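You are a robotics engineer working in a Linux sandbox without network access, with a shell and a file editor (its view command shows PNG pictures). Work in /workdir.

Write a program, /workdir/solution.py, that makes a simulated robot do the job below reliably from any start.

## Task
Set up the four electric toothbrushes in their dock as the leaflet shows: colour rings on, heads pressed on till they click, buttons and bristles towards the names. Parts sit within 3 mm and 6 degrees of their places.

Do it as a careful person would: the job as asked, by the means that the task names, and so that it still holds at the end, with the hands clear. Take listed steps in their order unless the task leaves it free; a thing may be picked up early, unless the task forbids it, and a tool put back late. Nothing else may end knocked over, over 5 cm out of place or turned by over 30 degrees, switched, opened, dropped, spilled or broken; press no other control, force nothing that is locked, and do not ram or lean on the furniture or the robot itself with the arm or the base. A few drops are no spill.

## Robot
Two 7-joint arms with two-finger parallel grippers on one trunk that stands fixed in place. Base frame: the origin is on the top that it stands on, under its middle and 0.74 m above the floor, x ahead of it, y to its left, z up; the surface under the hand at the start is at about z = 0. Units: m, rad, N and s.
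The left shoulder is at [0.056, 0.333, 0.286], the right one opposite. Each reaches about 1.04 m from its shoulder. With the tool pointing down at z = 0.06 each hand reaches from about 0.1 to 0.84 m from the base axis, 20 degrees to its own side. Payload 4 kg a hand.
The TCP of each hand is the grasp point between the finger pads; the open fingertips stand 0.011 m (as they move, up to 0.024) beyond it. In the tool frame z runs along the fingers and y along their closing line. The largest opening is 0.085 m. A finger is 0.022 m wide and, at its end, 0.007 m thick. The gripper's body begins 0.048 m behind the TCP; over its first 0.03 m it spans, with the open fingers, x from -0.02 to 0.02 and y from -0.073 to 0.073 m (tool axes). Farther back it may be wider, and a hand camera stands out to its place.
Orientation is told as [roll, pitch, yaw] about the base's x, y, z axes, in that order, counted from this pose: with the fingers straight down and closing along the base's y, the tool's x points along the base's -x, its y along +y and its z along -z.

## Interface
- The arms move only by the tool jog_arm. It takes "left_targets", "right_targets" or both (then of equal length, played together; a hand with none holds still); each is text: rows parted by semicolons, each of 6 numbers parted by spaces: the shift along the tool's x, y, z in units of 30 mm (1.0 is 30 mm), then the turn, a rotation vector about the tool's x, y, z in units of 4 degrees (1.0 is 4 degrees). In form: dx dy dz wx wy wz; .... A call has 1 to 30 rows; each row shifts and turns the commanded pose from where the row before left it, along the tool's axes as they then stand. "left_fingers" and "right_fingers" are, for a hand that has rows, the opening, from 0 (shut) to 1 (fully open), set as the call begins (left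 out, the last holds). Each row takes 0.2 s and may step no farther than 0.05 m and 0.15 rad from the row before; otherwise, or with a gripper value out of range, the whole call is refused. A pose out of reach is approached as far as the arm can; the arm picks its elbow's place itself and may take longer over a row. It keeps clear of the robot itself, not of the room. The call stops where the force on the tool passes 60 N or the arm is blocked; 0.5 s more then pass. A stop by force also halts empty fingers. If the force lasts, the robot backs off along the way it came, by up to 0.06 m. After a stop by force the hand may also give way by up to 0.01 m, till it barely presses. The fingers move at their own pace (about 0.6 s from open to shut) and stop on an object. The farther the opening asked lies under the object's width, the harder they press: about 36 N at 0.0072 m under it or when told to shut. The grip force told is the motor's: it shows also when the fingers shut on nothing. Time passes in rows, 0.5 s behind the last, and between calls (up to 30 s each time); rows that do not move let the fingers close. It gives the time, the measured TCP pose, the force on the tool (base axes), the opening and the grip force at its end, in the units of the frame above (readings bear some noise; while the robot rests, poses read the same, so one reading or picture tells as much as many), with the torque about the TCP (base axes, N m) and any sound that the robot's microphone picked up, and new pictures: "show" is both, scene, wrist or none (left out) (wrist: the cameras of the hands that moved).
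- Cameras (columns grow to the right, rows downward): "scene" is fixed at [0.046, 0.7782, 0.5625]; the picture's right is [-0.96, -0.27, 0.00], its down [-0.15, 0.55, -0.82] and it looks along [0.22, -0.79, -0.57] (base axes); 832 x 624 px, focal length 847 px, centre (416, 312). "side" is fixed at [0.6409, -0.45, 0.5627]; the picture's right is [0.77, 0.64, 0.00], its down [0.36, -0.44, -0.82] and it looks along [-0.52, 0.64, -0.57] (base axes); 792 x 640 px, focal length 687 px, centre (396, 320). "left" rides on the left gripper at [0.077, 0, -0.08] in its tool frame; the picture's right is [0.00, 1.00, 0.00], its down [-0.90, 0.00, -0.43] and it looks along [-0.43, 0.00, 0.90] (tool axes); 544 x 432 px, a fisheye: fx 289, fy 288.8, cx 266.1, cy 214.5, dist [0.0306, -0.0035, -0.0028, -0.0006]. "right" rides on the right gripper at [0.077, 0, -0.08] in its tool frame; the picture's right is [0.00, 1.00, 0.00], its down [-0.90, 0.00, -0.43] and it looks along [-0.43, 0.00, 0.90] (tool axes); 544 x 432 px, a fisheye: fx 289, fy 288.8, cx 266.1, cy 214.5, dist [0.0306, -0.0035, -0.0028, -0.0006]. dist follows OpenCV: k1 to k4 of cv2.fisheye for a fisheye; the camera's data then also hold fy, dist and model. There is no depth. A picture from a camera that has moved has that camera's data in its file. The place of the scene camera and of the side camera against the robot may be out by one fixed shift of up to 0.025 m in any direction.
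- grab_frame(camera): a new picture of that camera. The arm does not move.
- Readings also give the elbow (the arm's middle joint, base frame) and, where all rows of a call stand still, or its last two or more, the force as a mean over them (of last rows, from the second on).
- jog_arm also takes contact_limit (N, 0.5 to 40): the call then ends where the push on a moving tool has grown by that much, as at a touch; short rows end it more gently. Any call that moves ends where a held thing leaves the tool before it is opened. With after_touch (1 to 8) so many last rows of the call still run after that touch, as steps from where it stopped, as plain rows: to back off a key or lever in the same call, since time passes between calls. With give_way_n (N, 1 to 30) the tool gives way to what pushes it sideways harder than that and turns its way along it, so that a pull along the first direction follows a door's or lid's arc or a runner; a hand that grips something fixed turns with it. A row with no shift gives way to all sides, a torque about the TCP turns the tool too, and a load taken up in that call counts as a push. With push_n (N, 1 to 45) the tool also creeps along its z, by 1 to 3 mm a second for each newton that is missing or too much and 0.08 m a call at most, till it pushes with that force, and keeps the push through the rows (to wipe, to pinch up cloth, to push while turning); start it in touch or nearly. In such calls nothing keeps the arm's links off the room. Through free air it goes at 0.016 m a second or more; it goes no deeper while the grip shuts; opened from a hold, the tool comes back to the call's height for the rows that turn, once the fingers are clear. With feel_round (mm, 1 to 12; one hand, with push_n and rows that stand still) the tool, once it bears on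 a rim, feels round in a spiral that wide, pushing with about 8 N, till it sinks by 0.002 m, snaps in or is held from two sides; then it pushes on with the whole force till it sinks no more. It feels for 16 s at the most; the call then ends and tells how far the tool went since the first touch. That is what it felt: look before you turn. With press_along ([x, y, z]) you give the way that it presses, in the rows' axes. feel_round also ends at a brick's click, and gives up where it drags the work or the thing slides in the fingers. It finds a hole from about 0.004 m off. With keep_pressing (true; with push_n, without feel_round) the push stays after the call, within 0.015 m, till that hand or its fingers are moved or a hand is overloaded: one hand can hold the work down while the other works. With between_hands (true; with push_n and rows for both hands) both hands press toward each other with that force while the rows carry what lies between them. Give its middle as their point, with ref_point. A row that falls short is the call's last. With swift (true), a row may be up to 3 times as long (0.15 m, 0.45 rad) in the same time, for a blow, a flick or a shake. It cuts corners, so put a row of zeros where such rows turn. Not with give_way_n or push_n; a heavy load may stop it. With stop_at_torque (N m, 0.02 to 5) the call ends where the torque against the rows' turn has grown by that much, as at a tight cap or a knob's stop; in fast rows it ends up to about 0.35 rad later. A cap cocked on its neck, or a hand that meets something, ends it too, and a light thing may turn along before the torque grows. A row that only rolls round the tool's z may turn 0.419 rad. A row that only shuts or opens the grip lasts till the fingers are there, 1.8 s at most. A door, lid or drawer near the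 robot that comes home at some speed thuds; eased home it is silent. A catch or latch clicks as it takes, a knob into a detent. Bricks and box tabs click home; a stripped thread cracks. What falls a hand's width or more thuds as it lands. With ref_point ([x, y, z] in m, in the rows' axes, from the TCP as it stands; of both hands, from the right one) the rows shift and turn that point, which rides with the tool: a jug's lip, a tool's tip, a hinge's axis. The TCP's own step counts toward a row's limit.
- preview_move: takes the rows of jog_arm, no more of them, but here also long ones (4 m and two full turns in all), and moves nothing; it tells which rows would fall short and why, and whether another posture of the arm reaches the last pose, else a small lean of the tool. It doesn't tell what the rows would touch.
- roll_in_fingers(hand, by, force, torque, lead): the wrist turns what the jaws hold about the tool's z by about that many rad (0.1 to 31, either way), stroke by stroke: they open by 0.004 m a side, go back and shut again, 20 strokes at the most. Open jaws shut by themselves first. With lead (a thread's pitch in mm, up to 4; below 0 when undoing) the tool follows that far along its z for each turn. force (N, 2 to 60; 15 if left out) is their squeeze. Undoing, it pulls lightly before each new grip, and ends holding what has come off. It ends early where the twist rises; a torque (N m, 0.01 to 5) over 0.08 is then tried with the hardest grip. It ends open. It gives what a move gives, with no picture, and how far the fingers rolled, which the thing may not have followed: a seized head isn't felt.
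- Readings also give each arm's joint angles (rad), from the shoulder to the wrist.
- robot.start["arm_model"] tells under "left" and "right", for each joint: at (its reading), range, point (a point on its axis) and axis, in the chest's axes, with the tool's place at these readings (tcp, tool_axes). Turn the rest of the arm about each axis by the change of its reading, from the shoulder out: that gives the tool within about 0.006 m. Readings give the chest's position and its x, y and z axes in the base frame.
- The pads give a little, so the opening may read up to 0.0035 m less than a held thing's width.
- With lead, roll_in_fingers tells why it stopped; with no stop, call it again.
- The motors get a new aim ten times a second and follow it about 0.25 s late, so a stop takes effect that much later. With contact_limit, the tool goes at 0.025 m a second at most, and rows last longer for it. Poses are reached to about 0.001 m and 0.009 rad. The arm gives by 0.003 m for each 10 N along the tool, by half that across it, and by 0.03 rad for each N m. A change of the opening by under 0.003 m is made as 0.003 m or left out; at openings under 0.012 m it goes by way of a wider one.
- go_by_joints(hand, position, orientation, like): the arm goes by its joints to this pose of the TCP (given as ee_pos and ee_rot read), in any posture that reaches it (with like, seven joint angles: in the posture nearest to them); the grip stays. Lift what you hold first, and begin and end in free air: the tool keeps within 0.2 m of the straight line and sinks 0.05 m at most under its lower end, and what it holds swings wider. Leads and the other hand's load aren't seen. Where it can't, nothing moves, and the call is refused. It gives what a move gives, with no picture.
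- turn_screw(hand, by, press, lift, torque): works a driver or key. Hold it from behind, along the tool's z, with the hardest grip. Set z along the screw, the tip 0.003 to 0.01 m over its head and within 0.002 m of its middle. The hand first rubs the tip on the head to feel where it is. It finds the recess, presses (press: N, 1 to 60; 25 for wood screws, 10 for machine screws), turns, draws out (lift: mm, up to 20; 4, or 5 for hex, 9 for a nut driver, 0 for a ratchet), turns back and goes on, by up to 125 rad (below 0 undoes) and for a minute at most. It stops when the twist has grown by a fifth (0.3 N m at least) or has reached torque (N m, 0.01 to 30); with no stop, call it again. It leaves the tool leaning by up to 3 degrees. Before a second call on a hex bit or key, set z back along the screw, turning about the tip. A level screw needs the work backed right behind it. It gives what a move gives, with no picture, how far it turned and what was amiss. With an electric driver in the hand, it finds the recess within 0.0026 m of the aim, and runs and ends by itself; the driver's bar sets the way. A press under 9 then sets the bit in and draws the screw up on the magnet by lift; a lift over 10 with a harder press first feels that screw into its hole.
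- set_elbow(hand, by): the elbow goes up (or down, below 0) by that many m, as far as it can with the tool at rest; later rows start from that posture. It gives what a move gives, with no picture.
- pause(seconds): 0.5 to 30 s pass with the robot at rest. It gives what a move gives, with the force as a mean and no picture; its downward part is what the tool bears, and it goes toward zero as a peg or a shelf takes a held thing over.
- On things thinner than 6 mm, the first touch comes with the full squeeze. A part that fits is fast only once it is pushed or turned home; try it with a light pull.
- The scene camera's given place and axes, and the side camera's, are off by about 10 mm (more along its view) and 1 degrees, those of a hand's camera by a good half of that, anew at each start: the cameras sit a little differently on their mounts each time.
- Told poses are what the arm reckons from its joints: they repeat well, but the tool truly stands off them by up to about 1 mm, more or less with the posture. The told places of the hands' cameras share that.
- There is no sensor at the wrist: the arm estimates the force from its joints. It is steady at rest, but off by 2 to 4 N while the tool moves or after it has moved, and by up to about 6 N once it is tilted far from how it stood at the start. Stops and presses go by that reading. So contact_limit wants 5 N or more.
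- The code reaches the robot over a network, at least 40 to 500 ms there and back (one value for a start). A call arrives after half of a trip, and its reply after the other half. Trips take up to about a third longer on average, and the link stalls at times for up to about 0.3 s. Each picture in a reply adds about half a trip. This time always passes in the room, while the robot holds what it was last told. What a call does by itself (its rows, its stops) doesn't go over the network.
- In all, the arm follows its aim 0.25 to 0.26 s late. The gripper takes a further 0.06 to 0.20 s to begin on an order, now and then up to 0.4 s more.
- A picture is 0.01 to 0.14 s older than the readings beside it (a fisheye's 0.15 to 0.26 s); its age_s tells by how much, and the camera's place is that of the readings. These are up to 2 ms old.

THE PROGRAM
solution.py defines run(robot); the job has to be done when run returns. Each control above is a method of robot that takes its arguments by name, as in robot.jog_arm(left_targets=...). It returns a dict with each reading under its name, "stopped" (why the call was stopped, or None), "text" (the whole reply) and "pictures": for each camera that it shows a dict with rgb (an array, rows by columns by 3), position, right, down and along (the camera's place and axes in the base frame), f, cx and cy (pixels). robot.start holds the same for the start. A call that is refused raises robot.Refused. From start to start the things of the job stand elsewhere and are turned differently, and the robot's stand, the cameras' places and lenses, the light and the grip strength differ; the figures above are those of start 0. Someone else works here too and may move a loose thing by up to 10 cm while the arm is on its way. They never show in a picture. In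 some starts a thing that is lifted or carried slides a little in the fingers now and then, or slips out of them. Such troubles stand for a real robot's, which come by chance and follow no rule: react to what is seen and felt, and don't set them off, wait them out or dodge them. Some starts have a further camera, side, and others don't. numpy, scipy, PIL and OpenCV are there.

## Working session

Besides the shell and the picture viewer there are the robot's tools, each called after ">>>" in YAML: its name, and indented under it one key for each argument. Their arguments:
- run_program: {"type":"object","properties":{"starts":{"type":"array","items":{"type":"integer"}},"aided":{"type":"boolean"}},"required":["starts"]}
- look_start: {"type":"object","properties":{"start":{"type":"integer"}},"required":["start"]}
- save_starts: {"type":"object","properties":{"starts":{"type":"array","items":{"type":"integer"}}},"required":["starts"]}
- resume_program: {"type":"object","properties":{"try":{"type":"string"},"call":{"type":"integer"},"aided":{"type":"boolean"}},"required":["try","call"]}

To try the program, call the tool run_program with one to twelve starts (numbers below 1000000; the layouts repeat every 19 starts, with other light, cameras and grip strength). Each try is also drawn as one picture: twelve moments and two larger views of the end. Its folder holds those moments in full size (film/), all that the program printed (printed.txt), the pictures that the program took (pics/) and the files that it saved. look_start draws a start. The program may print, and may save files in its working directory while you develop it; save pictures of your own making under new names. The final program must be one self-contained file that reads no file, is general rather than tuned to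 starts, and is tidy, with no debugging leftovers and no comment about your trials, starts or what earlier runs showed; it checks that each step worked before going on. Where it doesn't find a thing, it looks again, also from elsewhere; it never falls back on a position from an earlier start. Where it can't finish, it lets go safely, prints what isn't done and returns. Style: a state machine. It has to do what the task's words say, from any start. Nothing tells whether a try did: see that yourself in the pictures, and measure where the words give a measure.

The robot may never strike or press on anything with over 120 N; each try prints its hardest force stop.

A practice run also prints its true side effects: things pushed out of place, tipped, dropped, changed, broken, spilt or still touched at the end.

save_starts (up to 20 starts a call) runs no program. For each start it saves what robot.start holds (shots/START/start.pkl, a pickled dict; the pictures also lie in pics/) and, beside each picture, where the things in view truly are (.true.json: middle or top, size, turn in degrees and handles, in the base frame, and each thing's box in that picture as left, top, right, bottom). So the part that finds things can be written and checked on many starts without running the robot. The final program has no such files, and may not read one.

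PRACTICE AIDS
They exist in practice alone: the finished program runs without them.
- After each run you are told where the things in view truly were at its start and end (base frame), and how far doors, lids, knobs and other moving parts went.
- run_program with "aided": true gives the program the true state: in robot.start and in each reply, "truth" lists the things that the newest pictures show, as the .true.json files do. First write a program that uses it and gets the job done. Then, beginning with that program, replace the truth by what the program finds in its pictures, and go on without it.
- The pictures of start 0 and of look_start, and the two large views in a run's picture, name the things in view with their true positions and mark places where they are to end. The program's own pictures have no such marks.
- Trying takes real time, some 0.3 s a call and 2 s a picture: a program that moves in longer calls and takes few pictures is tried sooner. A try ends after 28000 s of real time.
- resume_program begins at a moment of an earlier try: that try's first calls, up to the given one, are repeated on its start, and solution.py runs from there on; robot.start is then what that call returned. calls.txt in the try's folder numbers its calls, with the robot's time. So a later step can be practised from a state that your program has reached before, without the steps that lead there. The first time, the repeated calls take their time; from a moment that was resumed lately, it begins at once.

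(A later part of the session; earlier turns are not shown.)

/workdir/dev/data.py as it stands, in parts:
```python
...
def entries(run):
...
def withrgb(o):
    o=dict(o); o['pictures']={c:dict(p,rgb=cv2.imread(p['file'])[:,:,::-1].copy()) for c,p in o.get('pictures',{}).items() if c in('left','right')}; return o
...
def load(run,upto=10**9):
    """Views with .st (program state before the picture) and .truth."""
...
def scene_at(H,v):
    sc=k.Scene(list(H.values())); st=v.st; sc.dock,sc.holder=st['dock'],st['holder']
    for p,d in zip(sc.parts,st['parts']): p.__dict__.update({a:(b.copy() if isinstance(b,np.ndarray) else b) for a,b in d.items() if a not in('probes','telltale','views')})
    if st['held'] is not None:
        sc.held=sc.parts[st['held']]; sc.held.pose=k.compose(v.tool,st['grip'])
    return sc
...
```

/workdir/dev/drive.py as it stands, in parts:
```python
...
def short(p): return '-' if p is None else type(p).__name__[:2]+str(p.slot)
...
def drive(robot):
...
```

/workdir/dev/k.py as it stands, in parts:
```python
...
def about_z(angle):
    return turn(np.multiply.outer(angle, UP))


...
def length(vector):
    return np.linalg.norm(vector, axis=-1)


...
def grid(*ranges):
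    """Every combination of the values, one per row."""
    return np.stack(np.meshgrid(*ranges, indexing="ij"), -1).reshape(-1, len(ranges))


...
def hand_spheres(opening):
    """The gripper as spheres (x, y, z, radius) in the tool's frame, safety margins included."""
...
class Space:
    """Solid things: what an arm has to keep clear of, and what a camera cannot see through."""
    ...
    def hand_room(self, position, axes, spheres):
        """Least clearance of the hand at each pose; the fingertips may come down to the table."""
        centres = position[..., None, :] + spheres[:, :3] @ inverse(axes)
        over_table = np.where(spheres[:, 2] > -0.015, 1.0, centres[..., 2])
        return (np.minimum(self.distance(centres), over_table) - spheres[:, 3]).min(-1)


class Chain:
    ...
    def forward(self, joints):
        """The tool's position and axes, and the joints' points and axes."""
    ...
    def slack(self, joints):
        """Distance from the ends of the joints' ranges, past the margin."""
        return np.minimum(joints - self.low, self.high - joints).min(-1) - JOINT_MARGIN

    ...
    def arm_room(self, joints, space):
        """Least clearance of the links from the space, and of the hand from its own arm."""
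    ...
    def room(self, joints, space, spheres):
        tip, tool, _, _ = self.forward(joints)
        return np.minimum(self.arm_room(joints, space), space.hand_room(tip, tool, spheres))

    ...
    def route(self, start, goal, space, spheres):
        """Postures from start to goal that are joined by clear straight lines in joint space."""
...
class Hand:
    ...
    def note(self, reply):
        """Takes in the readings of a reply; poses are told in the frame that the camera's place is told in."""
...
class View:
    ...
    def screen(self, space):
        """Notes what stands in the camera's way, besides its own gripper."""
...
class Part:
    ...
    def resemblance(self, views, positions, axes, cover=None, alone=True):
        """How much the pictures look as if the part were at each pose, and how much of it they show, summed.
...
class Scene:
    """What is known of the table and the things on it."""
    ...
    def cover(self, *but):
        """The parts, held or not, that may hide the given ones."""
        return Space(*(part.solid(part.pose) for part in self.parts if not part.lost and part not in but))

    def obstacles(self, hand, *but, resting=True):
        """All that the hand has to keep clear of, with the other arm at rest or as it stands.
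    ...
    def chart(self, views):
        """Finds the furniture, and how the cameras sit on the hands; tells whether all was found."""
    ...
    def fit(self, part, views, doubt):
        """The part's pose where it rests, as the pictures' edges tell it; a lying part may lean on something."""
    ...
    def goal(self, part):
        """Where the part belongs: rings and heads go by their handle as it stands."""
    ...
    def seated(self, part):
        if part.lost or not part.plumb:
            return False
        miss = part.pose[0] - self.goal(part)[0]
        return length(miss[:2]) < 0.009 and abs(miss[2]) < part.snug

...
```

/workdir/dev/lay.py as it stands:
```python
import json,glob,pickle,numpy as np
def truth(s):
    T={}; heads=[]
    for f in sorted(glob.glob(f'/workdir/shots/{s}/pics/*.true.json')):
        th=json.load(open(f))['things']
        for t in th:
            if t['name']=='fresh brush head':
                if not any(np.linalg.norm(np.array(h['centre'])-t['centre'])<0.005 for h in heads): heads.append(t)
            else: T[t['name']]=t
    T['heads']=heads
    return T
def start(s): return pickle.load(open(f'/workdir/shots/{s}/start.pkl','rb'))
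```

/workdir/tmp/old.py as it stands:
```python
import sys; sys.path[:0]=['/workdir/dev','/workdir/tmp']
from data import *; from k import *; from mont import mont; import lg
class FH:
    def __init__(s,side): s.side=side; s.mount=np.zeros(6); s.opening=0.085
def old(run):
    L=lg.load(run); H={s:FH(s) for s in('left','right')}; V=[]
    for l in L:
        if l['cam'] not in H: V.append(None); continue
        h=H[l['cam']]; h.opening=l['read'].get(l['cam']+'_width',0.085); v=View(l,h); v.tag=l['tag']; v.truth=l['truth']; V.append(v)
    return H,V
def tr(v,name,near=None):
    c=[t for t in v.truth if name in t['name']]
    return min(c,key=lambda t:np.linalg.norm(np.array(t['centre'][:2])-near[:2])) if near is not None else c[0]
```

```bash
cd /workdir; ls tmp | tr '\n' ' '; cat tmp/sum.sh tmp/lg.sh; grep TAMP runs/015*/log.txt; grep -n TROUBLE runs/015_start51/log.txt | head -20; cat tmp/v9.py; cat tmp/w1.py; cat tmp/t13.py
```

```text
R.pkl a.png b.png cal.py cases.pkl e1.py e2.py e3.py e4.py ed.py fitdock.py inhand.pkl lg.py lg.sh m0.png m1.png m2.png mem.pid mem.txt mont.py mounts.pkl o1.txt o2.txt old.py plotlay.py rect.py sl.py spokes.npy sum.sh sv.py t1.py t10.py t11.py t12.py t13.py t14.py t15.py t16.py t17.py t2.py t3.py t4.py t5.py t6.py t7.py t8.py t9.py u1.py u10.py u11.py u12.py u13.py u14.py u15.py u16.py u17.py u18.py u19.py u2.py u20.py u21.py u22.py u23.py u24.py u25.py u3.py u4.py u5.py u6.py u7.py u8.py u9.py v1.py v1.sh v1_0.8.txt v1_0.txt v1_1.txt v1_base.txt v2.py v3.py v4.py v5.py v6.py v7.py v8.py v9.py w1.py x0.npy #!/bin/bash
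# sum.sh RUN FROM TO : compact log
/workdir/tmp/lg.sh $1 ${2:-0} ${3:-9999} | W=400 awk '{ if ($2=="SEARCH" && $4!="TROUBLE") {o=$1" "$2" "$3; for(i=4;i<=NF;i++) if (index($i,$3)==1 || index($i,"LOST")) o=o" "$i; print o} else if ($2=="SURVEY"||$2=="INSPECT"||$2=="VERIFY") printf "%s %s %s; ",$1,$2,$3; else if ($2=="CHOOSE") {if (NF>3) printf "%s %s %s c%s p%s %s; ",$1,$3,$4,$6,$8,($12=="True"?"ASIDE":"")} else if ($4=="TROUBLE") print substr($0,1,90); else if ($2=="RELEASE") print "REL",$4; else if ($2=="INSERT") printf "gap %s; ",$5; else if ($2=="PRESS"||$2=="TAMP") printf "%s %s; ",$2,$5}'
#!/bin/bash
# lg.sh RUN FROM TO [v]
awk -v a=$2 -v b=$3 '{match($0,/#[0-9]+/); n=substr($0,RSTART+1,RLENGTH-1)+0; if(n>=a&&n<=b)print}' /workdir/runs/$1/log.txt | if [ -z "$4" ]; then grep -v "^   #"; else cat; fi | sed 's/ \[[0-9]*s cpu[0-9.]*\]//' | cut -c1-${W:-150}
runs/015_start44/log.txt:#584-600 TAMP He3 home True [55s cpu0.5]
runs/015_start50/log.txt:#398-414 TAMP He1 home True [61s cpu0.5]
runs/015_start50/log.txt:#414-435 TAMP He2 home True [122s cpu0.5]
36:#89-90 CARRY Ha2 TROUBLE a move was refused: it found no way there; nothing moved
76:#156-162 SEARCH He2 TROUBLE no clear way for the arm
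91:#188-196 SEARCH He0 TROUBLE no clear way for the arm
100:#215-222 SEARCH He3 TROUBLE no clear way for the arm
113:#283-294 SEARCH He0 TROUBLE no clear way for the arm
116:#296-296 SEARCH He0 TROUBLE no clear way for the arm
119:#297-297 SEARCH He0 TROUBLE no clear way for the arm
122:#298-298 SEARCH He0 TROUBLE no clear way for the arm
125:#299-299 SEARCH He0 TROUBLE no clear way for the arm
128:#300-300 SEARCH He0 TROUBLE no clear way for the arm
131:#301-301 SEARCH He0 TROUBLE no clear way for the arm
134:#302-302 SEARCH He0 TROUBLE no clear way for the arm
137:#303-303 SEARCH He0 TROUBLE no clear way for the arm
140:#304-304 SEARCH He0 TROUBLE no clear way for the arm
143:#305-305 SEARCH He0 TROUBLE no clear way for the arm
146:#306-306 SEARCH He0 TROUBLE no clear way for the arm
149:#307-307 SEARCH He0 TROUBLE no clear way for the arm
152:#308-308 SEARCH He0 TROUBLE no clear way for the arm
155:#309-309 SEARCH He0 TROUBLE no clear way for the arm
158:#310-310 SEARCH He0 TROUBLE no clear way for the arm
"""all refused go_by_joints"""
from old import *
np.set_printoptions(precision=2,suppress=True,linewidth=200)
for run in sys.argv[1:]:
    E=entries(run); prev=None; seen=set()
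    for n,name,kw,o in E:
        if isinstance(o,str):
            s=kw['hand']; key=tuple(np.round(kw['like'],1))
            if key in seen or len(seen)>3: continue
            seen.add(key); t='left' if s=='right' else 'right'
            print(run[-2:],n,s,'from',np.array(prev[s+'_joint angles']),np.array(prev[s+'_ee_pos']),'\n      to',np.array(kw['like']),np.array(kw['position']),'other',np.array(prev[t+'_ee_pos']))
        elif 'left_ee_pos' in o: prev=o
"""false 'missing' calls of observe: w1.py RUN..."""
from old import *
import drive
ims=[]; N=0; tot=0
for run in sys.argv[2:]:
    H,V=load(run); base=Scene(list(H.values())); m={s:h.mount for s,h in H.items()}
    for h in H.values(): h.mount=np.zeros(3),np.eye(3)
    base.chart(V[:12]); cnt=0
    for v in V[12:]:
        if v.st['state']=='SURVEY': continue
        v.screen(Space(v.arms,base.screens)); sc=scene_at(H,v); sc.screens=base.screens
        if v.st['state']=='SEARCH': sc.parts[v.st['part']].lost=True
        before=[p.lost for p in sc.parts]; sc.observe(v); tot+=1
        got=[p for p,b in zip(sc.parts,before) if p.lost and not b]
        if got:
            N+=1; cnt+=1; p=got[0]
            if cnt<=int(sys.argv[1]):
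                pts=p.pose[0]+p.probes[1][:,:3]@p.pose[1].T; c=v.project(pts.mean(0)).astype(int); w=60
                im=v.rgb[:,:,::-1].copy(); im=cv2.resize(cv2.copyMakeBorder(im,w,w,w,w,0)[c[1]:c[1]+2*w,c[0]:c[0]+2*w],None,fx=2,fy=2,interpolation=cv2.INTER_CUBIC)
                for q in v.project(pts): cv2.circle(im,tuple(((q-c+w+0.25)*2).astype(int).tolist()),1,(0,0,255),-1)
                cv2.putText(im,f'{run[-2:]} {v.n} {drive.short(p)} {len(got)}',(3,14),0,0.5,(0,255,255),1); ims.append(im)
                print(run[-2:],v.n,drive.short(p),drive.perr(p,v.truth),' '.join(f'({np.degrees(math.atan2(b,r)):.0f},{math.hypot(r,b):.2f},{l:.1f})' for r,b,l in v.tints(pts[[0,2,4]])))
    print(run,cnt)
print(N,tot)
if ims: mont(ims,6,'/workdir/tmp/a.png')
from old import *
import lay,time,k
def scene_of(s):
    T=lay.truth(s); r=FakeRobot(); r.start=lay.start(s); H=[Hand(r,x) for x in('left','right')]
    sc=Scene(H); sc.dock=pose_of(T['toothbrush dock']); hp=pose_of(T['heads'][0])
    hs=[pose_of(x,0.012) for x in T['heads']]; hs=[(p-a@FRONT*0.002,a) for p,a in hs]
    sc.holder=(np.mean([p for p,a in hs],0)*[1,1,0],hs[0][1])
    L=pose_of(T['leaflet']); L=(L[0]+L[1]@FRONT*0.0965,L[1])
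    slope=np.array([0,LEAFLET_DEPTH,LEAFLET_TOP]); tilt=turn((math.atan2(LEAFLET_TOP,LEAFLET_DEPTH),0,0))
    sc.screens.add_box(*compose(L,(slope/2-0.004*tilt[:,2],tilt)),(LEAFLET_HALF,length(slope)/2,0.004))
    turned=abs(wrap(yaw_of(L[1])+math.pi/4))<0.35
    way,far=(np.array([.7071,.7071,0]),0.555) if turned else (np.array([1.,0,0]),0.70)
    sc.room=Space(); sc.room.fields=[lambda p: far-0.01-p@way]
    for p in sc.parts:
        if isinstance(p,Handle): p.settle(pose_of(T[BRUSHES[p.slot][0]+' toothbrush handle']))
        elif isinstance(p,Ring): p.settle(pose_of(T[BRUSHES[p.slot][1]+' brush ring']))
        else: p.settle(hs[p.slot])
    for h in H: h.joints=h.rest.copy()
    return sc,turned
if __name__=='__main__':
  for s in map(int,sys.argv[1:]):
    sc,turned=scene_of(s); t=time.time(); o=f'{s}{"T" if turned else ""}:'
    for st in range(3):
        todo=sc.parts[4*st:4*st+4]
        while todo:
            b=min((Transfer(sc,h,p,sc.goal(p),p.twists) for p in todo for h in sc.hands),key=lambda x:x.cost)
            pit=np.degrees(math.acos(min(1,-b.grip[1][2,2])))
            o+=f' {b.part.slot}{b.hand.side[0]}{b.cost:.1f}'+(f'/p{pit:.0f}' if pit>1 else '')+('/lo' if b.rise<0.1 else '')
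            b.part.pose=b.goal; todo.remove(b.part)
            for h in sc.hands: h.joints=b.top if h is b.hand else h.rest.copy()
        o+=' |'
    print(o,f'{time.time()-t:.0f}s',flush=True)
```

```bash
cd /workdir; cat tmp/old.py; W=300 tmp/sum.sh 015_start51 100 300; cat tmp/v8.py
```

```text
import sys; sys.path[:0]=['/workdir/dev','/workdir/tmp']
from data import *; from k import *; from mont import mont; import lg
class FH:
    def __init__(s,side): s.side=side; s.mount=np.zeros(6); s.opening=0.085
def old(run):
    L=lg.load(run); H={s:FH(s) for s in('left','right')}; V=[]
    for l in L:
        if l['cam'] not in H: V.append(None); continue
        h=H[l['cam']]; h.opening=l['read'].get(l['cam']+'_width',0.085); v=View(l,h); v.tag=l['tag']; v.truth=l['truth']; V.append(v)
    return H,V
def tr(v,name,near=None):
    c=[t for t in v.truth if name in t['name']]
    return min(c,key=lambda t:np.linalg.norm(np.array(t['centre'][:2])-near[:2])) if near is not None else c[0]
#101-104 SEARCH Ha2 Ha2(2,-1,-0,-90°)
#104-106 INSPECT Ha2; #106-108 INSPECT Ha2; #108-111 INSPECT Ha2; #111-111 Ha2 right c0.6 p0 ; gap -0.6; REL (2,1,0,-1°)
#132-132 Ha3 right c1.4 p15 ; gap 1.2; REL (1,0,0,0°)
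#153-156 INSPECT Ha0; #156-162 SEARCH He2 TROUBLE no clear way for the arm
#164-166 SEARCH He2 He2(2,-2,1,-3°) He3LOST
#166-170 SEARCH He3 He3(2,0,1,-1°)
#170-172 INSPECT Ha2; #172-174 INSPECT Ha2; #174-176 INSPECT Ha2; #176-188 SEARCH He2 He0LOST He2(2,-0,1,-6°)
#188-196 SEARCH He0 TROUBLE no clear way for the arm
#198-202 SEARCH He0 He0(2,0,1,-3°) He1LOST He2LOST He3LOST
#202-211 SEARCH He1 He1(2,-0,1,-1°) He2LOST He3LOST
#211-215 SEARCH He2 He2(2,-0,1,1°) He3LOST
#215-222 SEARCH He3 TROUBLE no clear way for the arm
#224-226 SEARCH He3 He3(1,-1,1,-1°)
#226-228 INSPECT Ha1; #228-230 INSPECT Ha1; #230-257 SEARCH He0 He0(2,0,1,-0°) He2LOST
#257-283 SEARCH He2 He0LOST He1LOST He2(2,-0,1,-7°) He3LOST
#283-294 SEARCH He0 TROUBLE no clear way for the arm
#296-296 SEARCH He0 TROUBLE no clear way for the arm
#297-297 SEARCH He0 TROUBLE no clear way for the arm
#298-298 SEARCH He0 TROUBLE no clear way for the arm
#299-299 SEARCH He0 TROUBLE no clear way for the arm
#300-300 SEARCH He0 TROUBLE no clear way for the arm
from old import *
np.set_printoptions(precision=2,suppress=True,linewidth=200)
run=sys.argv[1]; a,b=int(sys.argv[2]),int(sys.argv[3])
E=entries(run); r=FakeRobot(); r.start=withrgb(E[0][3]); H={s:Hand(r,s) for s in('left','right')}; print(H['left'].chain.low,H['left'].chain.high)
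for n,name,kw,o in E:
    if a<=n<=b:
        print(n,name,kw.get('hand'),np.array(kw.get('position',[])),np.array(kw.get('like',[])))
        if isinstance(o,dict) and 'left_ee_pos' in o: print('   L',np.array(o['left_joint angles']),o['left_ee_pos'],'R',np.array(o['right_joint angles']),o['right_ee_pos'])
        else: print('  ',o)
```

View /workdir/tmp/a.png

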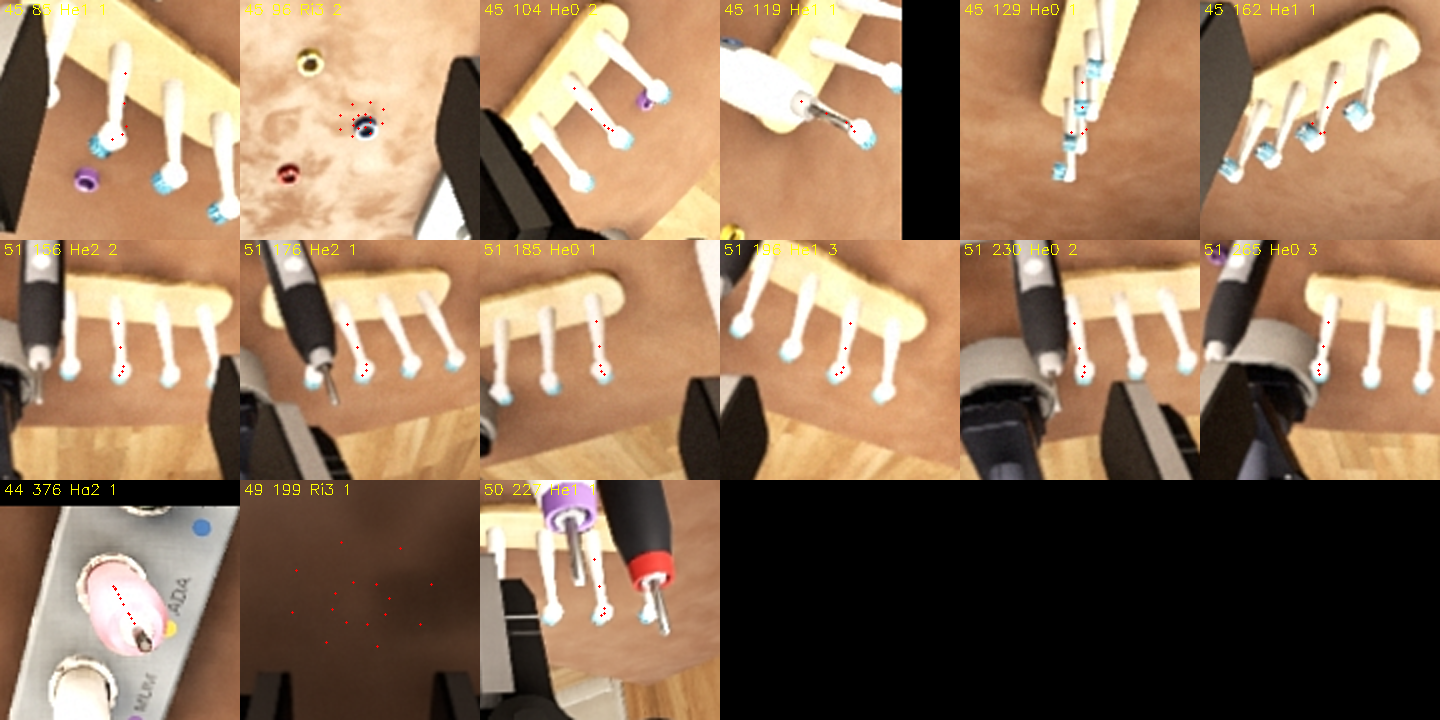

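```bash
cd /workdir; cat dev/data.py; cat tmp/ed.py; cat dev/harness.py
```

```text
import pickle,glob,os,sys,cv2,numpy as np
import k
from lay import truth as shot_truth
class FakeRobot:
    class Refused(Exception): pass
def entries(run):
    out=[]
    with open(f'/workdir/runs/{run}/tap.pkl','rb') as f:
        while True:
            try: out.append(pickle.load(f))
            except Exception: break
    files=sorted(glob.glob(f'/workdir/runs/{run}/pics/*.png')); by={}
    for f in files: by.setdefault(os.path.basename(f)[4:-4],[]).append(f)
    for n,name,kw,o in out:
        if isinstance(o,dict):
            for c,p in o.get('pictures',{}).items():
                p['file']=by[c].pop(0) if by.get(c) else None
    return out
def withrgb(o):
    o=dict(o); o['pictures']={c:dict(p,rgb=cv2.imread(p['file'])[:,:,::-1].copy()) for c,p in o.get('pictures',{}).items() if c in('left','right')}; return o
def views(run,upto=10**9):
    E=entries(run); r=FakeRobot(); r.start=withrgb(E[0][3]); H={s:k.Hand(r,s) for s in('left','right')}; V=[]
    for n,name,kw,o in E[1:]:
        if n>upto: break
        if not isinstance(o,dict) or 'left_ee_pos' not in o: continue
        o=withrgb(o)
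        for h in H.values(): h.note(o)
        for s,h in H.items():
            if s in o['pictures']:
                v=h.view; v.n=n; v.reply=o; v.robot=[l for g in H.values() for l in g.chain.links(g.joints)[:4 if g is h else 6]]; V.append(v)
    return H,V
def layout(run): return int(run.split('start')[1])%19
SURVEYS=sorted([os.path.basename(d) for d in glob.glob('/workdir/runs/00[78]_*')],key=layout)
def pose_of(t,foot=0.0): return np.array([*t['centre'][:2],foot]),k.about_z(np.radians(t['yaw']))
def overlay(view,edges_list=(),box=None,z=3,pts=()):
    if box is None:
        px=np.concatenate([e.pixels for e in edges_list]+[np.zeros((0,2))]+list(pts)); 
        if not len(px): px=view.centre[None]
        lo=np.maximum(px.min(0)-12,0).astype(int); hi=np.minimum(px.max(0)+12,view.size).astype(int); box=(*lo,*hi)
    x0,y0,x1,y1=box; im=cv2.resize(view.rgb[y0:y1,x0:x1,::-1],None,fx=z,fy=z,interpolation=cv2.INTER_CUBIC)
    def dot(p,c): cv2.circle(im,tuple((((p-[x0,y0])+0.5)*z*16-8).astype(int).tolist()),16,c,-1,cv2.LINE_AA,4)
    for e in edges_list:
        for p,o,f in zip(e.pixels,e.offset,e.found): dot(p,(0,255,0) if f and abs(o)<0.8 else (0,0,255))
    for P in pts:
        for p in P: dot(p,(255,255,0))
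    return im
def robot_space(v):
    sp=k.Space()
    for l in v.robot: sp.add_capsule(*l)
    sp.add_capsule([0,0,0.09],[-0.17,0,0.8],0.018); sp.add_capsule([0,0,0.01],[0,0,0.02],0.045); sp.add_box([-0.0175,0,0.075],np.eye(3),[0.0925,0.03,0.025])
    return sp
def err(p,p0,sym=360):
    if p is None: return 'NONE'
    a=(np.degrees(k.yaw_of(p[1])-k.yaw_of(p0[1]))+sym/2)%sym-sym/2
    return f'({(p[0][0]-p0[0][0])*1000:.1f},{(p[0][1]-p0[0][1])*1000:.1f},{a:.1f})'
def snaps(run):
    out={}
    with open(f'/workdir/runs/{run}/snap.pkl','rb') as f:
        while True:
            try: n,st=pickle.load(f); out[n]=st
            except Exception: break
    return out
def load(run,upto=10**9):
    """Views with .st (program state before the picture) and .truth."""
    H,V=views(run,upto); S=snaps(run); V=[v for v in V if v.n in S]
    for v in V:
        v.st=S[v.n]; v.truth=v.reply.get('truth'); v.arms=k.Space()
        for l in v.robot: v.arms.add_capsule(*l)
        v.screen(k.Space(v.arms,k.camera_mast()))
    for s,h in H.items():
        m=V[-1].st['mount'][s]
        if isinstance(m,tuple): h.mount=m
    if not isinstance(m,tuple): recal(H,[v for v in V if v.st['state']=='SURVEY'][:12])
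    for v in V: v.screen(k.Space(v.arms,k.camera_mast()))
    return H,V
def scene_at(H,v):
    sc=k.Scene(list(H.values())); st=v.st; sc.dock,sc.holder=st['dock'],st['holder']
    for p,d in zip(sc.parts,st['parts']): p.__dict__.update({a:(b.copy() if isinstance(b,np.ndarray) else b) for a,b in d.items() if a not in('probes','telltale','views')})
    if st['held'] is not None:
        sc.held=sc.parts[st['held']]; sc.held.pose=k.compose(v.tool,st['grip'])
    return sc
def true_pose(v,name):
    for t in v.truth:
        if t['name']==name: return pose_of(t,t['foot_top_z'][0])

def recal(H,S):
    for h in H.values(): h.mount=np.zeros(3),np.eye(3); k.sight_fingers([v for v in S if v.hand is h])
    return k.find_dock(S,None,True)
def survey_views(run):
    H,V=views(run); V=V[:12] if len(V)<40 else V
    for v in V:
        v.arms=k.Space()
        for l in v.robot: v.arms.add_capsule(*l)
        v.screen(k.Space(v.arms,k.camera_mast()))
    return H,V
def edit(p,*pairs):
    p='/workdir/'+p; s=open(p).read()
    for a,b in zip(pairs[::2],pairs[1::2]):
        assert s.count(a)==1,(p,a,s.count(a)); s=s.replace(a,b)
    open(p,'w').write(s)
def between(p,a,b,new):
    p='/workdir/'+p; s=open(p).read(); i=s.index(a); j=s.index(b,i) if b else len(s); open(p,'w').write(s[:i]+new+s[j:])
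import pickle, time, copy
class Tap:
    """Logs calls and replies (dev only)."""
    def __init__(s,robot):
        s._r=robot; s.start=robot.start; s.Refused=robot.Refused; s.truth=robot.start.get('truth'); s._f=open('tap.pkl','wb'); s.n=0; s.spent={}
        s._put('start',{},robot.start)
    def _put(s,name,kw,o):
        if isinstance(o,dict):
            o=dict(o); o['pictures']={c:{k:v for k,v in p.items() if k!='rgb'} for c,p in o.get('pictures',{}).items()}
        pickle.dump((s.n,name,kw,o),s._f); s._f.flush()
    def __getattr__(s,name):
        def f(**kw):
            s.n+=1; t=time.time()
            try: o=getattr(s._r,name)(**kw)
            except s._r.Refused as e: s._put(name,kw,str(e)); raise
            k=name+('+pic' if o.get('pictures') else ''); a=s.spent.setdefault(k,[0,0]); a[0]+=1; a[1]=round(a[1]+time.time()-t,1)
            if o.get('pictures') and 'truth' in o: s.truth=o['truth']
            s._put(name,kw,o); return o
        return f
```

```bash
cd /workdir; export OPENBLAS_NUM_THREADS=1; cat src/*.py > dev/k.py; cat > tmp/w2.py <<'EOF'
"""observe: colour-missing cases, with the edge fit's figures; positives (really there) vs negatives"""
from old import *
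import drive,pickle
rng=np.random.default_rng(0); out=[]
def colour(sc,part,view):
    positions = part.pose[0] + grid([-0.003, 0, 0.003], [-0.003, 0, 0.003], [0])
    total, shown = part.resemblance([view], positions, part.pose[1], sc.cover(part), alone=False)
    return shown.min(), (total / np.maximum(shown,1e-6)).max()
for run in sys.argv[1:]:
    H,V=load(run); base=Scene(list(H.values()))
    for h in H.values(): h.mount=np.zeros(3),np.eye(3)
    base.chart(V[:12])
    for i,v in enumerate(V[12:]):
        if v.st['state']=='SURVEY': continue
        v.screen(Space(v.arms,base.screens)); sc=scene_at(H,v); sc.screens=base.screens
        for p in sc.parts:
            if p.lost or p is sc.held: continue
            real=p.pose; cases=[('real',real)]
            if i%3==0:
                if real[0][2]<0.015: cases.append(('moved',(real[0]+about_z(rng.uniform(0,7))[:,0]*rng.uniform(.04,.1),real[1])))
                if not sc.seated(p) and (not p.seat or sc.seated(sc.parts[p.slot])) and not (sc.held and sc.held.slot==p.slot): cases.append(('seat',sc.goal(p)))
            for tag,pose in cases:
                p.pose=pose
                if length(pose[0]-v.place)<0.5:
                    sh,c=colour(sc,p,v)
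                    if sh>0.75 and (c<0.12 or tag!='real'):
                        f=sc.fit(p,[v],0.006)
                        out.append((run[-2:],v.n,drive.short(p),tag,c,f.support,f.count,f.shown,f.strength/max(f.shown,1),length(pose[0]-v.place)))
            p.pose=real
pickle.dump(out,open('/workdir/tmp/w2_%s.pkl'%sys.argv[1],'wb'))
EOF
cd tmp; (python w2.py 015_start44 015_start46 015_start48 015_start50 &  python w2.py 015_start45 015_start49 015_start51 015_start52; wait); python - <<'EOF'
import pickle,numpy as np
o=pickle.load(open('w2_015_start44.pkl','rb'))+pickle.load(open('w2_015_start45.pkl','rb'))
for r in o:
    if r[3]=='real': print(*[f'{x:.2f}' if isinstance(x,float) else x for x in r])
for tag in('moved','seat'):
  for kd in('Ha','Ri','He'):
    R=[r for r in o if r[3]==tag and r[2][:2]==kd]; c=np.array([r[4] for r in R]); s=np.array([r[5] for r in R]); n=np.array([r[6] for r in R])
    print(tag,kd,len(R),'colour detects',(c<0.12).mean().round(2),'& edges',[((c<0.12)&~((s>t)&(n>=20))).mean().round(2) for t in(0.35,0.45,0.55,0.65)])
EOF
```

```text
Traceback (most recent call last):
  File "<stdin>", line 2, in <module>
FileNotFoundError: [Errno 2] No such file or directory: 'w2_015_start44.pkl'
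```

```bash
cd /workdir/tmp; ls w2*; python - <<'EOF'
import pickle,numpy as np,glob
o=sum([pickle.load(open(f,'rb')) for f in glob.glob('w2_*.pkl')],[])
print(len(o))
EOF
cat lg.py | head -30
```

```text
w2.py
w2_015_start45.pkl
601
import pickle,sys,cv2,numpy as np
sys.path.insert(0,'/workdir/tmp')
from mont import mont
def load(run): return pickle.load(open(f'/workdir/runs/{run}/log.pkl','rb'))
def show(L,idx,cols,out='/workdir/tmp/a.png',w=None):
    ims=[]
    for i in idx:
        im=L[i]['rgb'][:,:,::-1].copy()
        cv2.putText(im,f"{i} {L[i].get('tag','')}",(5,15),0,0.5,(0,255,255),1); ims.append(im)
    mont(ims,cols,out,w)
def crop(L,i,x0,y0,x1,y1,k):
    return cv2.resize(L[i]['rgb'][y0:y1,x0:x1,::-1],None,fx=k,fy=k,interpolation=cv2.INTER_CUBIC)
if __name__=='__main__':
    L=load(sys.argv[1]); print(len(L))
    idx=eval(sys.argv[2]) if len(sys.argv)>2 else range(len(L))
    show(L,idx,int(sys.argv[3]) if len(sys.argv)>3 else 3,w=int(sys.argv[4]) if len(sys.argv)>4 else None)
```

```bash
cd /workdir/tmp; export OPENBLAS_NUM_THREADS=1; for r in 44 46 48 50; do python w2.py 015_start$r; done; cat > w2b.py <<'EOF'
import pickle,numpy as np,glob
o=sum([pickle.load(open(f,'rb')) for f in glob.glob('w2_*.pkl')],[])
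for r in o:
    if r[3]=='real': print(*[f'{x:.2f}' if isinstance(x,float) else x for x in r],end=' | ')
print()
for tag in('moved','seat'):
  for kd in('Ha','Ri','He'):
    R=[r for r in o if r[3]==tag and r[2][:2]==kd]; c=np.array([r[4] for r in R]); s=np.array([r[5] for r in R]); n=np.array([r[6] for r in R])
    print(tag,kd,len(R),'colour detects',(c<0.12).mean().round(2),'& edges',[float(((c<0.12)&~((s>t)&(n>=20))).mean().round(2)) for t in(0.35,0.45,0.55,0.65)])
EOF
python w2b.py
```

```text
44 376 Ha2 real 0.00 0.74 90 122 1.24 0.33 | 45 85 He1 real 0.00 0.68 63 92 1.09 0.35 | 45 96 Ri3 real 0.05 0.53 33 62 1.08 0.45 | 45 96 He2 real 0.00 0.73 74 102 1.25 0.41 | 45 104 He0 real 0.00 0.40 37 92 0.53 0.48 | 45 104 He3 real 0.00 0.32 29 91 0.50 0.48 | 45 119 He1 real 0.00 0.68 52 77 1.16 0.44 | 45 129 He0 real 0.00 0.54 50 92 0.93 0.47 | 45 162 He1 real 0.01 0.53 54 102 0.81 0.43 | 45 174 He0 real 0.00 0.53 48 91 0.85 0.45 | 45 174 He1 real 0.00 0.45 41 92 0.72 0.46 | 45 174 He2 real 0.00 0.26 20 78 0.40 0.43 | 45 211 He3 real 0.00 0.48 44 92 0.81 0.49 | 45 225 He0 real 0.00 0.67 61 91 1.25 0.44 | 45 255 He1 real 0.00 0.74 68 92 1.22 0.45 | 45 289 He1 real 0.00 0.74 68 92 1.18 0.34 | 45 304 He1 real 0.00 0.51 40 78 0.89 0.27 | 45 317 He0 real 0.00 0.45 41 91 0.56 0.23 | 45 317 He1 real 0.00 0.46 41 89 0.64 0.21 | 45 332 He1 real 0.00 0.34 31 92 0.42 0.24 | 45 361 Ri3 real 0.07 0.52 32 62 1.02 0.41 | 45 361 He1 real 0.00 0.72 54 75 1.20 0.44 | 45 368 He2 real 0.00 0.52 48 92 0.94 0.48 | 45 376 He0 real 0.00 0.41 37 91 0.71 0.49 | 45 376 He3 real 0.00 0.40 37 92 0.69 0.50 | 49 199 Ri3 real 0.00 0.00 0 78 0.00 0.15 | 51 156 He2 real 0.00 0.64 58 90 1.09 0.49 | 51 156 He3 real 0.00 0.69 54 78 1.30 0.49 | 51 176 He2 real 0.00 0.67 62 92 1.25 0.50 | 51 185 He0 real 0.03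 0.83 76 92 1.23 0.47 | 51 196 He1 real 0.00 0.65 60 92 1.05 0.48 | 51 196 He2 real 0.00 0.69 62 90 1.15 0.47 | 51 196 He3 real 0.00 0.59 54 92 1.10 0.46 | 51 230 He0 real 0.03 0.71 57 80 1.38 0.48 | 51 230 He2 real 0.00 0.77 71 92 1.19 0.50 | 51 265 He0 real 0.00 0.76 70 92 1.38 0.49 | 51 265 He1 real 0.00 0.73 65 89 1.27 0.49 | 51 265 He3 real 0.00 0.72 66 92 1.14 0.50 | 50 227 He1 real 0.00 0.84 61 73 1.57 0.49 | 
moved Ha 148 colour detects 0.85 & edges [0.82, 0.85, 0.85, 0.85]
moved Ri 301 colour detects 1.0 & edges [0.92, 0.96, 0.99, 1.0]
moved He 242 colour detects 1.0 & edges [0.87, 0.95, 0.99, 1.0]
seat Ha 131 colour detects 0.69 & edges [0.43, 0.6, 0.67, 0.69]
seat Ri 0 colour detects nan & edges [nan, nan, nan, nan]
seat He 162 colour detects 1.0 & edges [0.72, 0.89, 0.98, 1.0]/workdir/tmp/w2b.py:9: RuntimeWarning: Mean of empty slice.
  print(tag,kd,len(R),'colour detects',(c<0.12).mean().round(2),'& edges',[float(((c<0.12)&~((s>t)&(n>=20))).mean().round(2)) for t in(0.35,0.45,0.55,0.65)])
numpy/_core/_methods.py:144: RuntimeWarning: invalid value encountered in scalar divide
  ret = ret.dtype.type(ret / rcount)
```

```bash
cd /workdir/tmp; export OPENBLAS_NUM_THREADS=1; python v8.py 015_start51 283 296; cat > w3.py <<'EOF'
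from old import *
np.set_printoptions(precision=3,suppress=True,linewidth=200)
run='015_start51'
H,V=load(run); base=Scene(list(H.values()))
for h in H.values(): h.mount=np.zeros(3),np.eye(3)
base.chart(V[:12]); sc=scene_at(H,V[-1]); sc.screens=base.screens; sc.room=base.room; sc.table=base.table
E=entries(run)
for n in map(int,sys.argv[1:]):
    o=[e for e in E if e[0]==n][0][3]
    for h in H.values(): h.note(withrgb(o))
    for h in H.values():
        sp=sc.obstacles(h,resting=False); s=hand_spheres(h.opening); c=h.chain
        tip,tool,pts,_=c.forward(h.joints)
        print(n,h.side,h.joints,tip,'elbow',pts[3],'slack',c.slack(h.joints),'arm',c.arm_room(h.joints,sp),'hand',sp.hand_room(tip,tool,s),'rest room',c.room(h.rest,sp,s))
        try: print(len(c.route(h.joints,h.rest,sp,s)))
        except Trouble as t: print(t)
EOF
python w3.py 162 196 222 294
```

```text
[-3.05 -2.2  -3.05  0.03 -3.05 -2.04 -3.05] [3.05 2.2  3.05 2.53 3.05 2.04 3.05]
283 jog_arm None [] []
   L [ 0.32 -0.4  -0.01  0.4   0.02  1.6  -0.  ] [0.1988, 0.2858, 0.9783] R [-0.54 -0.03  0.24  2.05  0.01  1.43 -0.01] [0.1888, -0.4587, 0.276]
284 go_by_joints right [ 0.2  -0.31  0.25] [ 0.55 -0.09  0.14  2.19  0.12  1.35  0.77]
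   L [ 0.32 -0.4  -0.01  0.4   0.02  1.6  -0.  ] [0.1988, 0.2858, 0.9783] R [ 0.55 -0.09  0.14  2.19  0.12  1.35  0.77] [0.203, -0.3058, 0.2521]
285 go_by_joints right [ 0.06 -0.08  0.25] [ 1.57 -0.06  0.    2.11  0.    1.09  1.58]
   L [ 0.32 -0.4  -0.01  0.4   0.02  1.6  -0.  ] [0.1988, 0.2858, 0.9783] R [ 1.42 -0.05 -0.14  2.11 -0.01  1.09  1.59] [0.06, -0.0755, 0.2499]
286 jog_arm None [] []
   L [ 0.32 -0.4  -0.01  0.4   0.02  1.6  -0.  ] [0.1988, 0.2858, 0.9783] R [ 1.42 -0.05 -0.13  2.11 -0.01  1.09  1.59] [0.0603, -0.0757, 0.2499]
287 go_by_joints right [ 0.07 -0.06  0.27] [ 1.36 -0.04 -0.14  2.01 -0.01  1.16  1.48]
   L [ 0.32 -0.4  -0.01  0.4   0.02  1.6  -0.  ] [0.1988, 0.2858, 0.9783] R [ 1.38 -0.04 -0.11  2.01 -0.02  1.17  1.49] [0.0751, -0.0576, 0.2738]
288 go_by_joints right [0.06 0.09 0.25] [ 1.56  0.31  0.    1.68 -0.    1.15  0.8 ]
   L [ 0.32 -0.4  -0.01  0.4   0.02  1.6  -0.  ] [0.1988, 0.2858, 0.9783] R [ 1.52  0.31 -0.05  1.67  0.02  1.16  0.78] [0.0644, 0.0859, 0.2499]
289 jog_arm None [] []
   L [ 0.32 -0.4  -0.01  0.4   0.02  1.6  -0.  ] [0.1987, 0.2858, 0.9783] R [ 1.52  0.31 -0.05  1.67  0.02  1.16  0.78] [0.0646, 0.0856, 0.2502]
290 go_by_joints right [ 0.01 -0.13  0.44] [ 1.69 -0.47  0.26  1.87 -0.29  1.51  0.54]
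   L [ 0.32 -0.4  -0.01  0.4   0.02  1.6  -0.  ] [0.1987, 0.2858, 0.9783] R [ 1.63 -0.47  0.24  1.87 -0.31  1.51  0.58] [0.0086, -0.1287, 0.4364]
291 go_by_joints right [-0.05 -0.16  0.28] [ 2.43 -0.04  0.    2.05  0.2   1.36  0.65]
   L [ 0.32 -0.4  -0.01  0.4   0.02  1.6  -0.  ] [0.1988, 0.2858, 0.9783] R [ 2.31 -0.03 -0.11  2.05  0.2   1.36  0.65] [-0.052, -0.1553, 0.2761]
292 jog_arm None [] []
   L [ 0.32 -0.4  -0.01  0.4   0.02  1.6  -0.  ] [0.1988, 0.2858, 0.9783] R [ 2.31 -0.04 -0.11  2.05  0.2   1.36  0.65] [-0.0519, -0.1552, 0.2763]
293 go_by_joints right [-0.19 -0.04  0.28] [2.48 0.32 0.   1.62 0.24 1.39 0.86]
   L [ 0.32 -0.4  -0.01  0.4   0.02  1.6  -0.  ] [0.1989, 0.2858, 0.9783] R [ 2.44  0.33 -0.05  1.61  0.26  1.41  0.85] [-0.1886, -0.044, 0.2765]
294 jog_arm None [] []
   L [ 0.32 -0.4  -0.01  0.4   0.02  1.6  -0.  ] [0.1987, 0.2858, 0.9783] R [ 2.44  0.33 -0.05  1.61  0.26  1.4   0.85] [-0.1881, -0.0443, 0.2767]
295 jog_arm None [] []
   L [ 0.32 -0.4  -0.01  0.4   0.02  1.6  -0.  ] [0.1988, 0.2858, 0.9783] R [ 2.44  0.33 -0.05  1.61  0.26  1.4   0.85] [-0.1881, -0.0443, 0.2766]
296 jog_arm None [] []
   L [ 0.32 -0.4  -0.01  0.4   0.02  1.6  -0.  ] [0.1988, 0.2858, 0.9783] R [ 2.42  0.28 -0.07  1.47  0.25  1.58  0.89] [-0.1872, -0.0454, 0.3366]
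162 left [ 0.316 -0.4   -0.012  0.4    0.024  1.602 -0.002] [0.198 0.286 0.978] elbow [-0.094  0.386  0.673] slack 0.08509 arm 0.08334116673546431 hand 0.34215504793952767 rest room 0.08266851852741157
2
162 right [ 1.492  0.291 -0.068  1.703  0.023  1.148  0.791] [0.07  0.076 0.251] elbow [ 0.075 -0.21   0.689] slack 0.54773 arm 0.09487981840682237 hand 0.03559637427109941 rest room 0.20937315122617584
2
196 left [ 0.316 -0.4   -0.012  0.398  0.024  1.602 -0.002] [0.198 0.286 0.979] elbow [-0.094  0.386  0.673] slack 0.08309 arm 0.2091473532728158 hand 0.357951889179765 rest room 0.2093633733369556
2
196 right [ 0.623  0.339 -0.012  1.595 -0.026  1.508 -0.106] [ 0.33  -0.12   0.276] elbow [ 0.177 -0.253  0.683] slack 0.25404000000000004 arm 0.17040878707840817 hand 0.06814795240415876 rest room 0.20937315122617584
2
222 left [ 0.316 -0.4   -0.012  0.4    0.024  1.602 -0.002] [0.198 0.286 0.978] elbow [-0.094  0.386  0.673] slack 0.08509 arm 0.20914735327281664 hand 0.3578987506314991 rest room 0.2093633733369556
2
222 right [ 1.052  0.408  0.002  1.527  0.     1.208 -0.792] [0.288 0.07  0.251] elbow [ 0.147 -0.188  0.672] slack 0.5540400000000001 arm 0.22088187939465675 hand 0.03475412815466887 rest room 0.20937315122617584
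2
294 left [ 0.316 -0.4   -0.012  0.398  0.023  1.602 -0.002] [0.198 0.286 0.979] elbow [-0.094  0.386  0.673] slack 0.08309 arm 0.2091491263055763 hand 0.3579163619072303 rest room 0.2093633733369556
2
294 right [ 2.436  0.326 -0.052  1.611  0.255  1.401  0.848] [-0.188 -0.044  0.277] elbow [-0.039 -0.239  0.685] slack 0.33833000000000024 arm 0.06021856330332648 hand 0.06185294337881035 rest room 0.20937315122617584
no clear way for the arm
```

```bash
cd /workdir/tmp; export OPENBLAS_NUM_THREADS=1; python v9.py 015_start44 015_start45 015_start46 015_start48 015_start49 015_start50 015_start51 015_start52 014_start40 014_start41 014_start42 014_start43 014_start44 014_start47; python - <<'EOF'
from old import *
import glob
for d in sorted(glob.glob('/workdir/runs/01[45]*')):
    E=entries(os.path.basename(d)); g=[e for e in E if e[1]=='go_by_joints']; print(os.path.basename(d),len(E),len(g),sum(isinstance(e[3],str) for e in g), E[-1][3].get('t') if isinstance(E[-1][3],dict) else '')
EOF
```

```text
44 119 left from [ 1.5   0.36 -0.07  1.34  0.2   1.24  2.38] [ 0.12 -0.19  0.34] 
      to [ 0.94  0.84  0.02  0.5  -0.26  1.72 -1.94] [ 0.38 -0.24  0.34] other [ 0.2  -0.29  0.98]
45 56 left from [ 1.34  0.36  0.73  1.98  0.55  1.61 -2.4 ] [0.3  0.34 0.33] 
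      to [-0.12  0.44 -0.22  1.98 -0.07  1.75  0.94] [0.18 0.29 0.28] other [ 0.2  -0.29  0.98]
45 431 left from [-1.85 -0.52 -1.35  1.85 -0.03  1.67  1.13] [0.23 0.37 0.34] 
      to [-0.08  0.04  0.02  1.87 -0.39  1.6  -0.79] [0.28 0.23 0.34] other [ 0.2  -0.29  0.98]
45 482 left from [-1.36 -0.35 -2.19  2.05  0.35  1.73 -2.51] [0.18 0.3  0.33] 
      to [-0.52  0.8  -0.59  1.6  -0.25  1.66  2.45] [0.35 0.24 0.23] other [ 0.2  -0.29  0.98]
45 485 left from [-1.3  -0.23 -2.17  1.93  0.41  1.94 -2.5 ] [0.18 0.3  0.39] 
      to [-0.54  0.64 -1.17  1.88 -0.61  0.82  1.77] [ 0.37 -0.02  0.33] other [ 0.2  -0.29  0.98]
51 90 right from [ 1.27  0.46  0.05  1.3  -0.56  1.31 -1.64] [0.09 0.22 0.34] 
      to [1.37 0.69 0.   1.22 0.23 1.71 0.46] [0.21 0.07 0.24] other [0.2  0.29 0.98]
52 50 left from [ 1.49  0.38 -0.13  1.32  0.19  1.23  2.56] [ 0.1  -0.2   0.34] 
      to [ 0.96  0.6   0.03  0.97 -0.25  1.46 -2.01] [ 0.35 -0.19  0.34] other [ 0.2  -0.29  0.98]
52 151 right from [-0.41  0.13 -1.07  1.83 -0.15  1.69  2.6 ] [ 0.17 -0.18  0.34] 
      to [ 0.26  0.56  0.45  1.53 -0.02  1.73 -1.83] [ 0.37 -0.37  0.25] other [0.2  0.29 0.98]
41 68 right from [ 1.69  0.46 -0.11  1.25  0.33  1.4   1.6 ] [0.04 0.19 0.32] 
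      to [1.78 0.6  0.   1.16 0.3  1.29 1.81] [0.02 0.25 0.28] other [0.2  0.29 0.98]
014_start40 308 57 0 641.2
014_start41 162 50 1 433.9
014_start42 479 81 0 957.5
014_start43 174 85 0 550.3
014_start44 95 44 0 378.6
014_start47 622 155 0 1403.5
015_start44 606 108 1 1360.8
015_start45 590 248 53 1999.5
015_start46 345 55 0 751.9
015_start48 349 54 0 706.5
015_start49 340 54 0 796.4
015_start50 441 63 0 856.2
015_start51 313 112 1 988.9
015_start52 420 73 2 834.0
```

```bash
cd /workdir; W=300 tmp/sum.sh 015_start45 0 490 | cut -c1-260; grep SURVEY runs/015_start45/log.txt
```

```text
#0-24 SURVEY -; #24-29 INSPECT Ha0; #29-31 INSPECT Ha0; #31-33 INSPECT Ha0; #33-35 INSPECT Ha0; #35-37 INSPECT Ha3; #37-39 INSPECT Ha3; #39-41 INSPECT Ha3; #41-43 INSPECT Ha3; #43-43 Ha1 left c4.4 p60 ; #55-56 CARRY Ha1 TROUBLE a move was refused: it found no 
gap -0.4; REL (2,2,0,-0°)
#69-73 SEARCH Ha1 Ha1(-4,-1,-0,-30°)
#73-75 INSPECT Ha1; #75-77 INSPECT Ha1; #77-77 Ha1 right c1.7 p0 ; #77-85 GRASP Ha1 TROUBLE something is not where it was
#87-107 SEARCH He1 Ri3LOST He0LOST He1(1,-5,0,0°) He2LOST He3LOST
#107-119 SEARCH Ri3 Ri3(-7,-2,0) He0LOST He1LOST He2LOST He3LOST
#119-123 SEARCH He0 He0(-0,1,0,25°) He1LOST He2LOST He3LOST
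#123-131 SEARCH He1 He0LOST He1(-2,2,0,-2°) He2LOST He3LOST
#131-148 SEARCH He0 TROUBLE no clear way for the arm
#150-156 SEARCH He0 He0(1,-0,1,-1°) He2LOST He3LOST
#156-162 SEARCH He2 He1LOST He2(3,-4,0,-15°) He3LOST
#162-166 SEARCH He1 He1(1,2,1,-23°) He3LOST
#166-191 SEARCH He3 He0LOST He1LOST He2LOST He3(2,2,1,7°)
#191-215 SEARCH He0 He0(-1,-0,0,-3°) He1LOST He2LOST He3LOST
#215-240 SEARCH He1 He0LOST He1(-2,-3,1,-7°) He2LOST He3LOST
#240-261 SEARCH He0 He0LOST He1LOST He2LOST He3LOST
#261-284 SURVEY He0; #284-284 Ha1 right c1.1 p0 ; #284-289 GRASP Ha1 TROUBLE something is not where it was
#291-296 SEARCH He1 He1(-0,3,1,2°)
#296-296 Ha1 right c0.9 p0 ; #296-304 GRASP Ha1 TROUBLE something is not where it was
#306-309 SEARCH He1 He1(-1,3,1,-1°)
#309-309 Ha1 right c0.9 p0 ; #309-317 GRASP Ha1 TROUBLE something is not where it was
#319-322 SEARCH He0 He0(-1,0,1,5°) He1LOST
#322-324 SEARCH He1 He1(0,3,0,-16°)
#324-324 Ha1 right c0.8 p0 ; #324-332 GRASP Ha1 TROUBLE something is not where it was
#334-337 SEARCH He1 He1(-1,0,1,-2°)
#337-337 Ha1 right c0.8 p0 ; #349-350 CARRY Ha1 TROUBLE stopped (right hand): the held thing left the tool; the command
#352-364 SEARCH Ha1 Ha1(-6,1,1,86°,tilt91/97) Ri3LOST He1LOST
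#364-368 SEARCH Ri3 Ri3(-3,2,0) He1LOST He2LOST
#368-390 SEARCH He1 He0LOST He1LOST He2LOST He3LOST
#390-415 SURVEY He1; #415-415 Ha2 left c4.6 p30 ; #430-431 CARRY Ha2 TROUBLE a move was refused: it found no way there; nothing moved
gap 1.1; REL (3,0,0,-1°)
#443-446 SEARCH Ha2 Ha2(1,0,0,-151°)
#446-448 INSPECT Ha2; #448-448 Ha2 left c1.8 p15 ; gap -0.3; REL (2,-0,1,-0°)
#469-469 Ha3 left c8.3 p60 ; #481-482 CARRY Ha3 TROUBLE a move was refused: it found no way there; nothing moved
#484-485 CARRY Ha3 TROUBLE a move was refused: it found no way there; nothing moved
#486-487 CARRY Ha3 TROUBLE a move was refused: it found no way there; nothing moved
#488-489 CARRY Ha3 TROUBLE a move was refused: it found no way there; nothing moved
#490-491 CARRY Ha3 TROUBLE a move was refused: it found no way there; nothing moved
#0-24 SURVEY - Ha0(1,-1,-0,59°) Ha1(1,-0,0,130°) Ha2(0,-1,-0,74°) Ha3(0,-0,0,111°) Ri0(1,1,-0) Ri1(-0,-1,0) Ri2(1,-1,-0) Ri3(0,-0,-0) He0(1,-2,0,-1°) He1(1,-0,1,0°) He2(1,-0,1,-0°) He3(1,-2,0,1°) [228s cpu57.1]
#261-284 SURVEY He0 Ha0(1,-1,-0,-1°) Ha1(1,3,-0,-0°) Ha2(0,-1,-0,-1°) Ha3(0,-0,0,-3°) Ri0(1,1,-0) Ri1(-0,-1,0) Ri2(1,-1,-0) Ri3(-7,-2,0) He0(1,-0,1,-4°) He1(1,-1,1,3°) He2(1,-0,1,-6°) He3(1,-0,1,-6°) [99s cpu45.3]
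#390-415 SURVEY He1 Ha0(1,-1,-0,-1°) Ha1(-6,1,1,86°,tilt91/97) Ha2(0,-1,-0,-1°) Ha3(1,-2,0,-2°) Ri0(1,1,-0) Ri1(-0,-1,0) Ri2(1,-1,-0) Ri3(-3,2,0) He0(1,0,1,-3°) He1(2,-2,0,2°) He2(1,-1,1,2°) He3(1,-0,1,5°) [110s cpu41.4]
```

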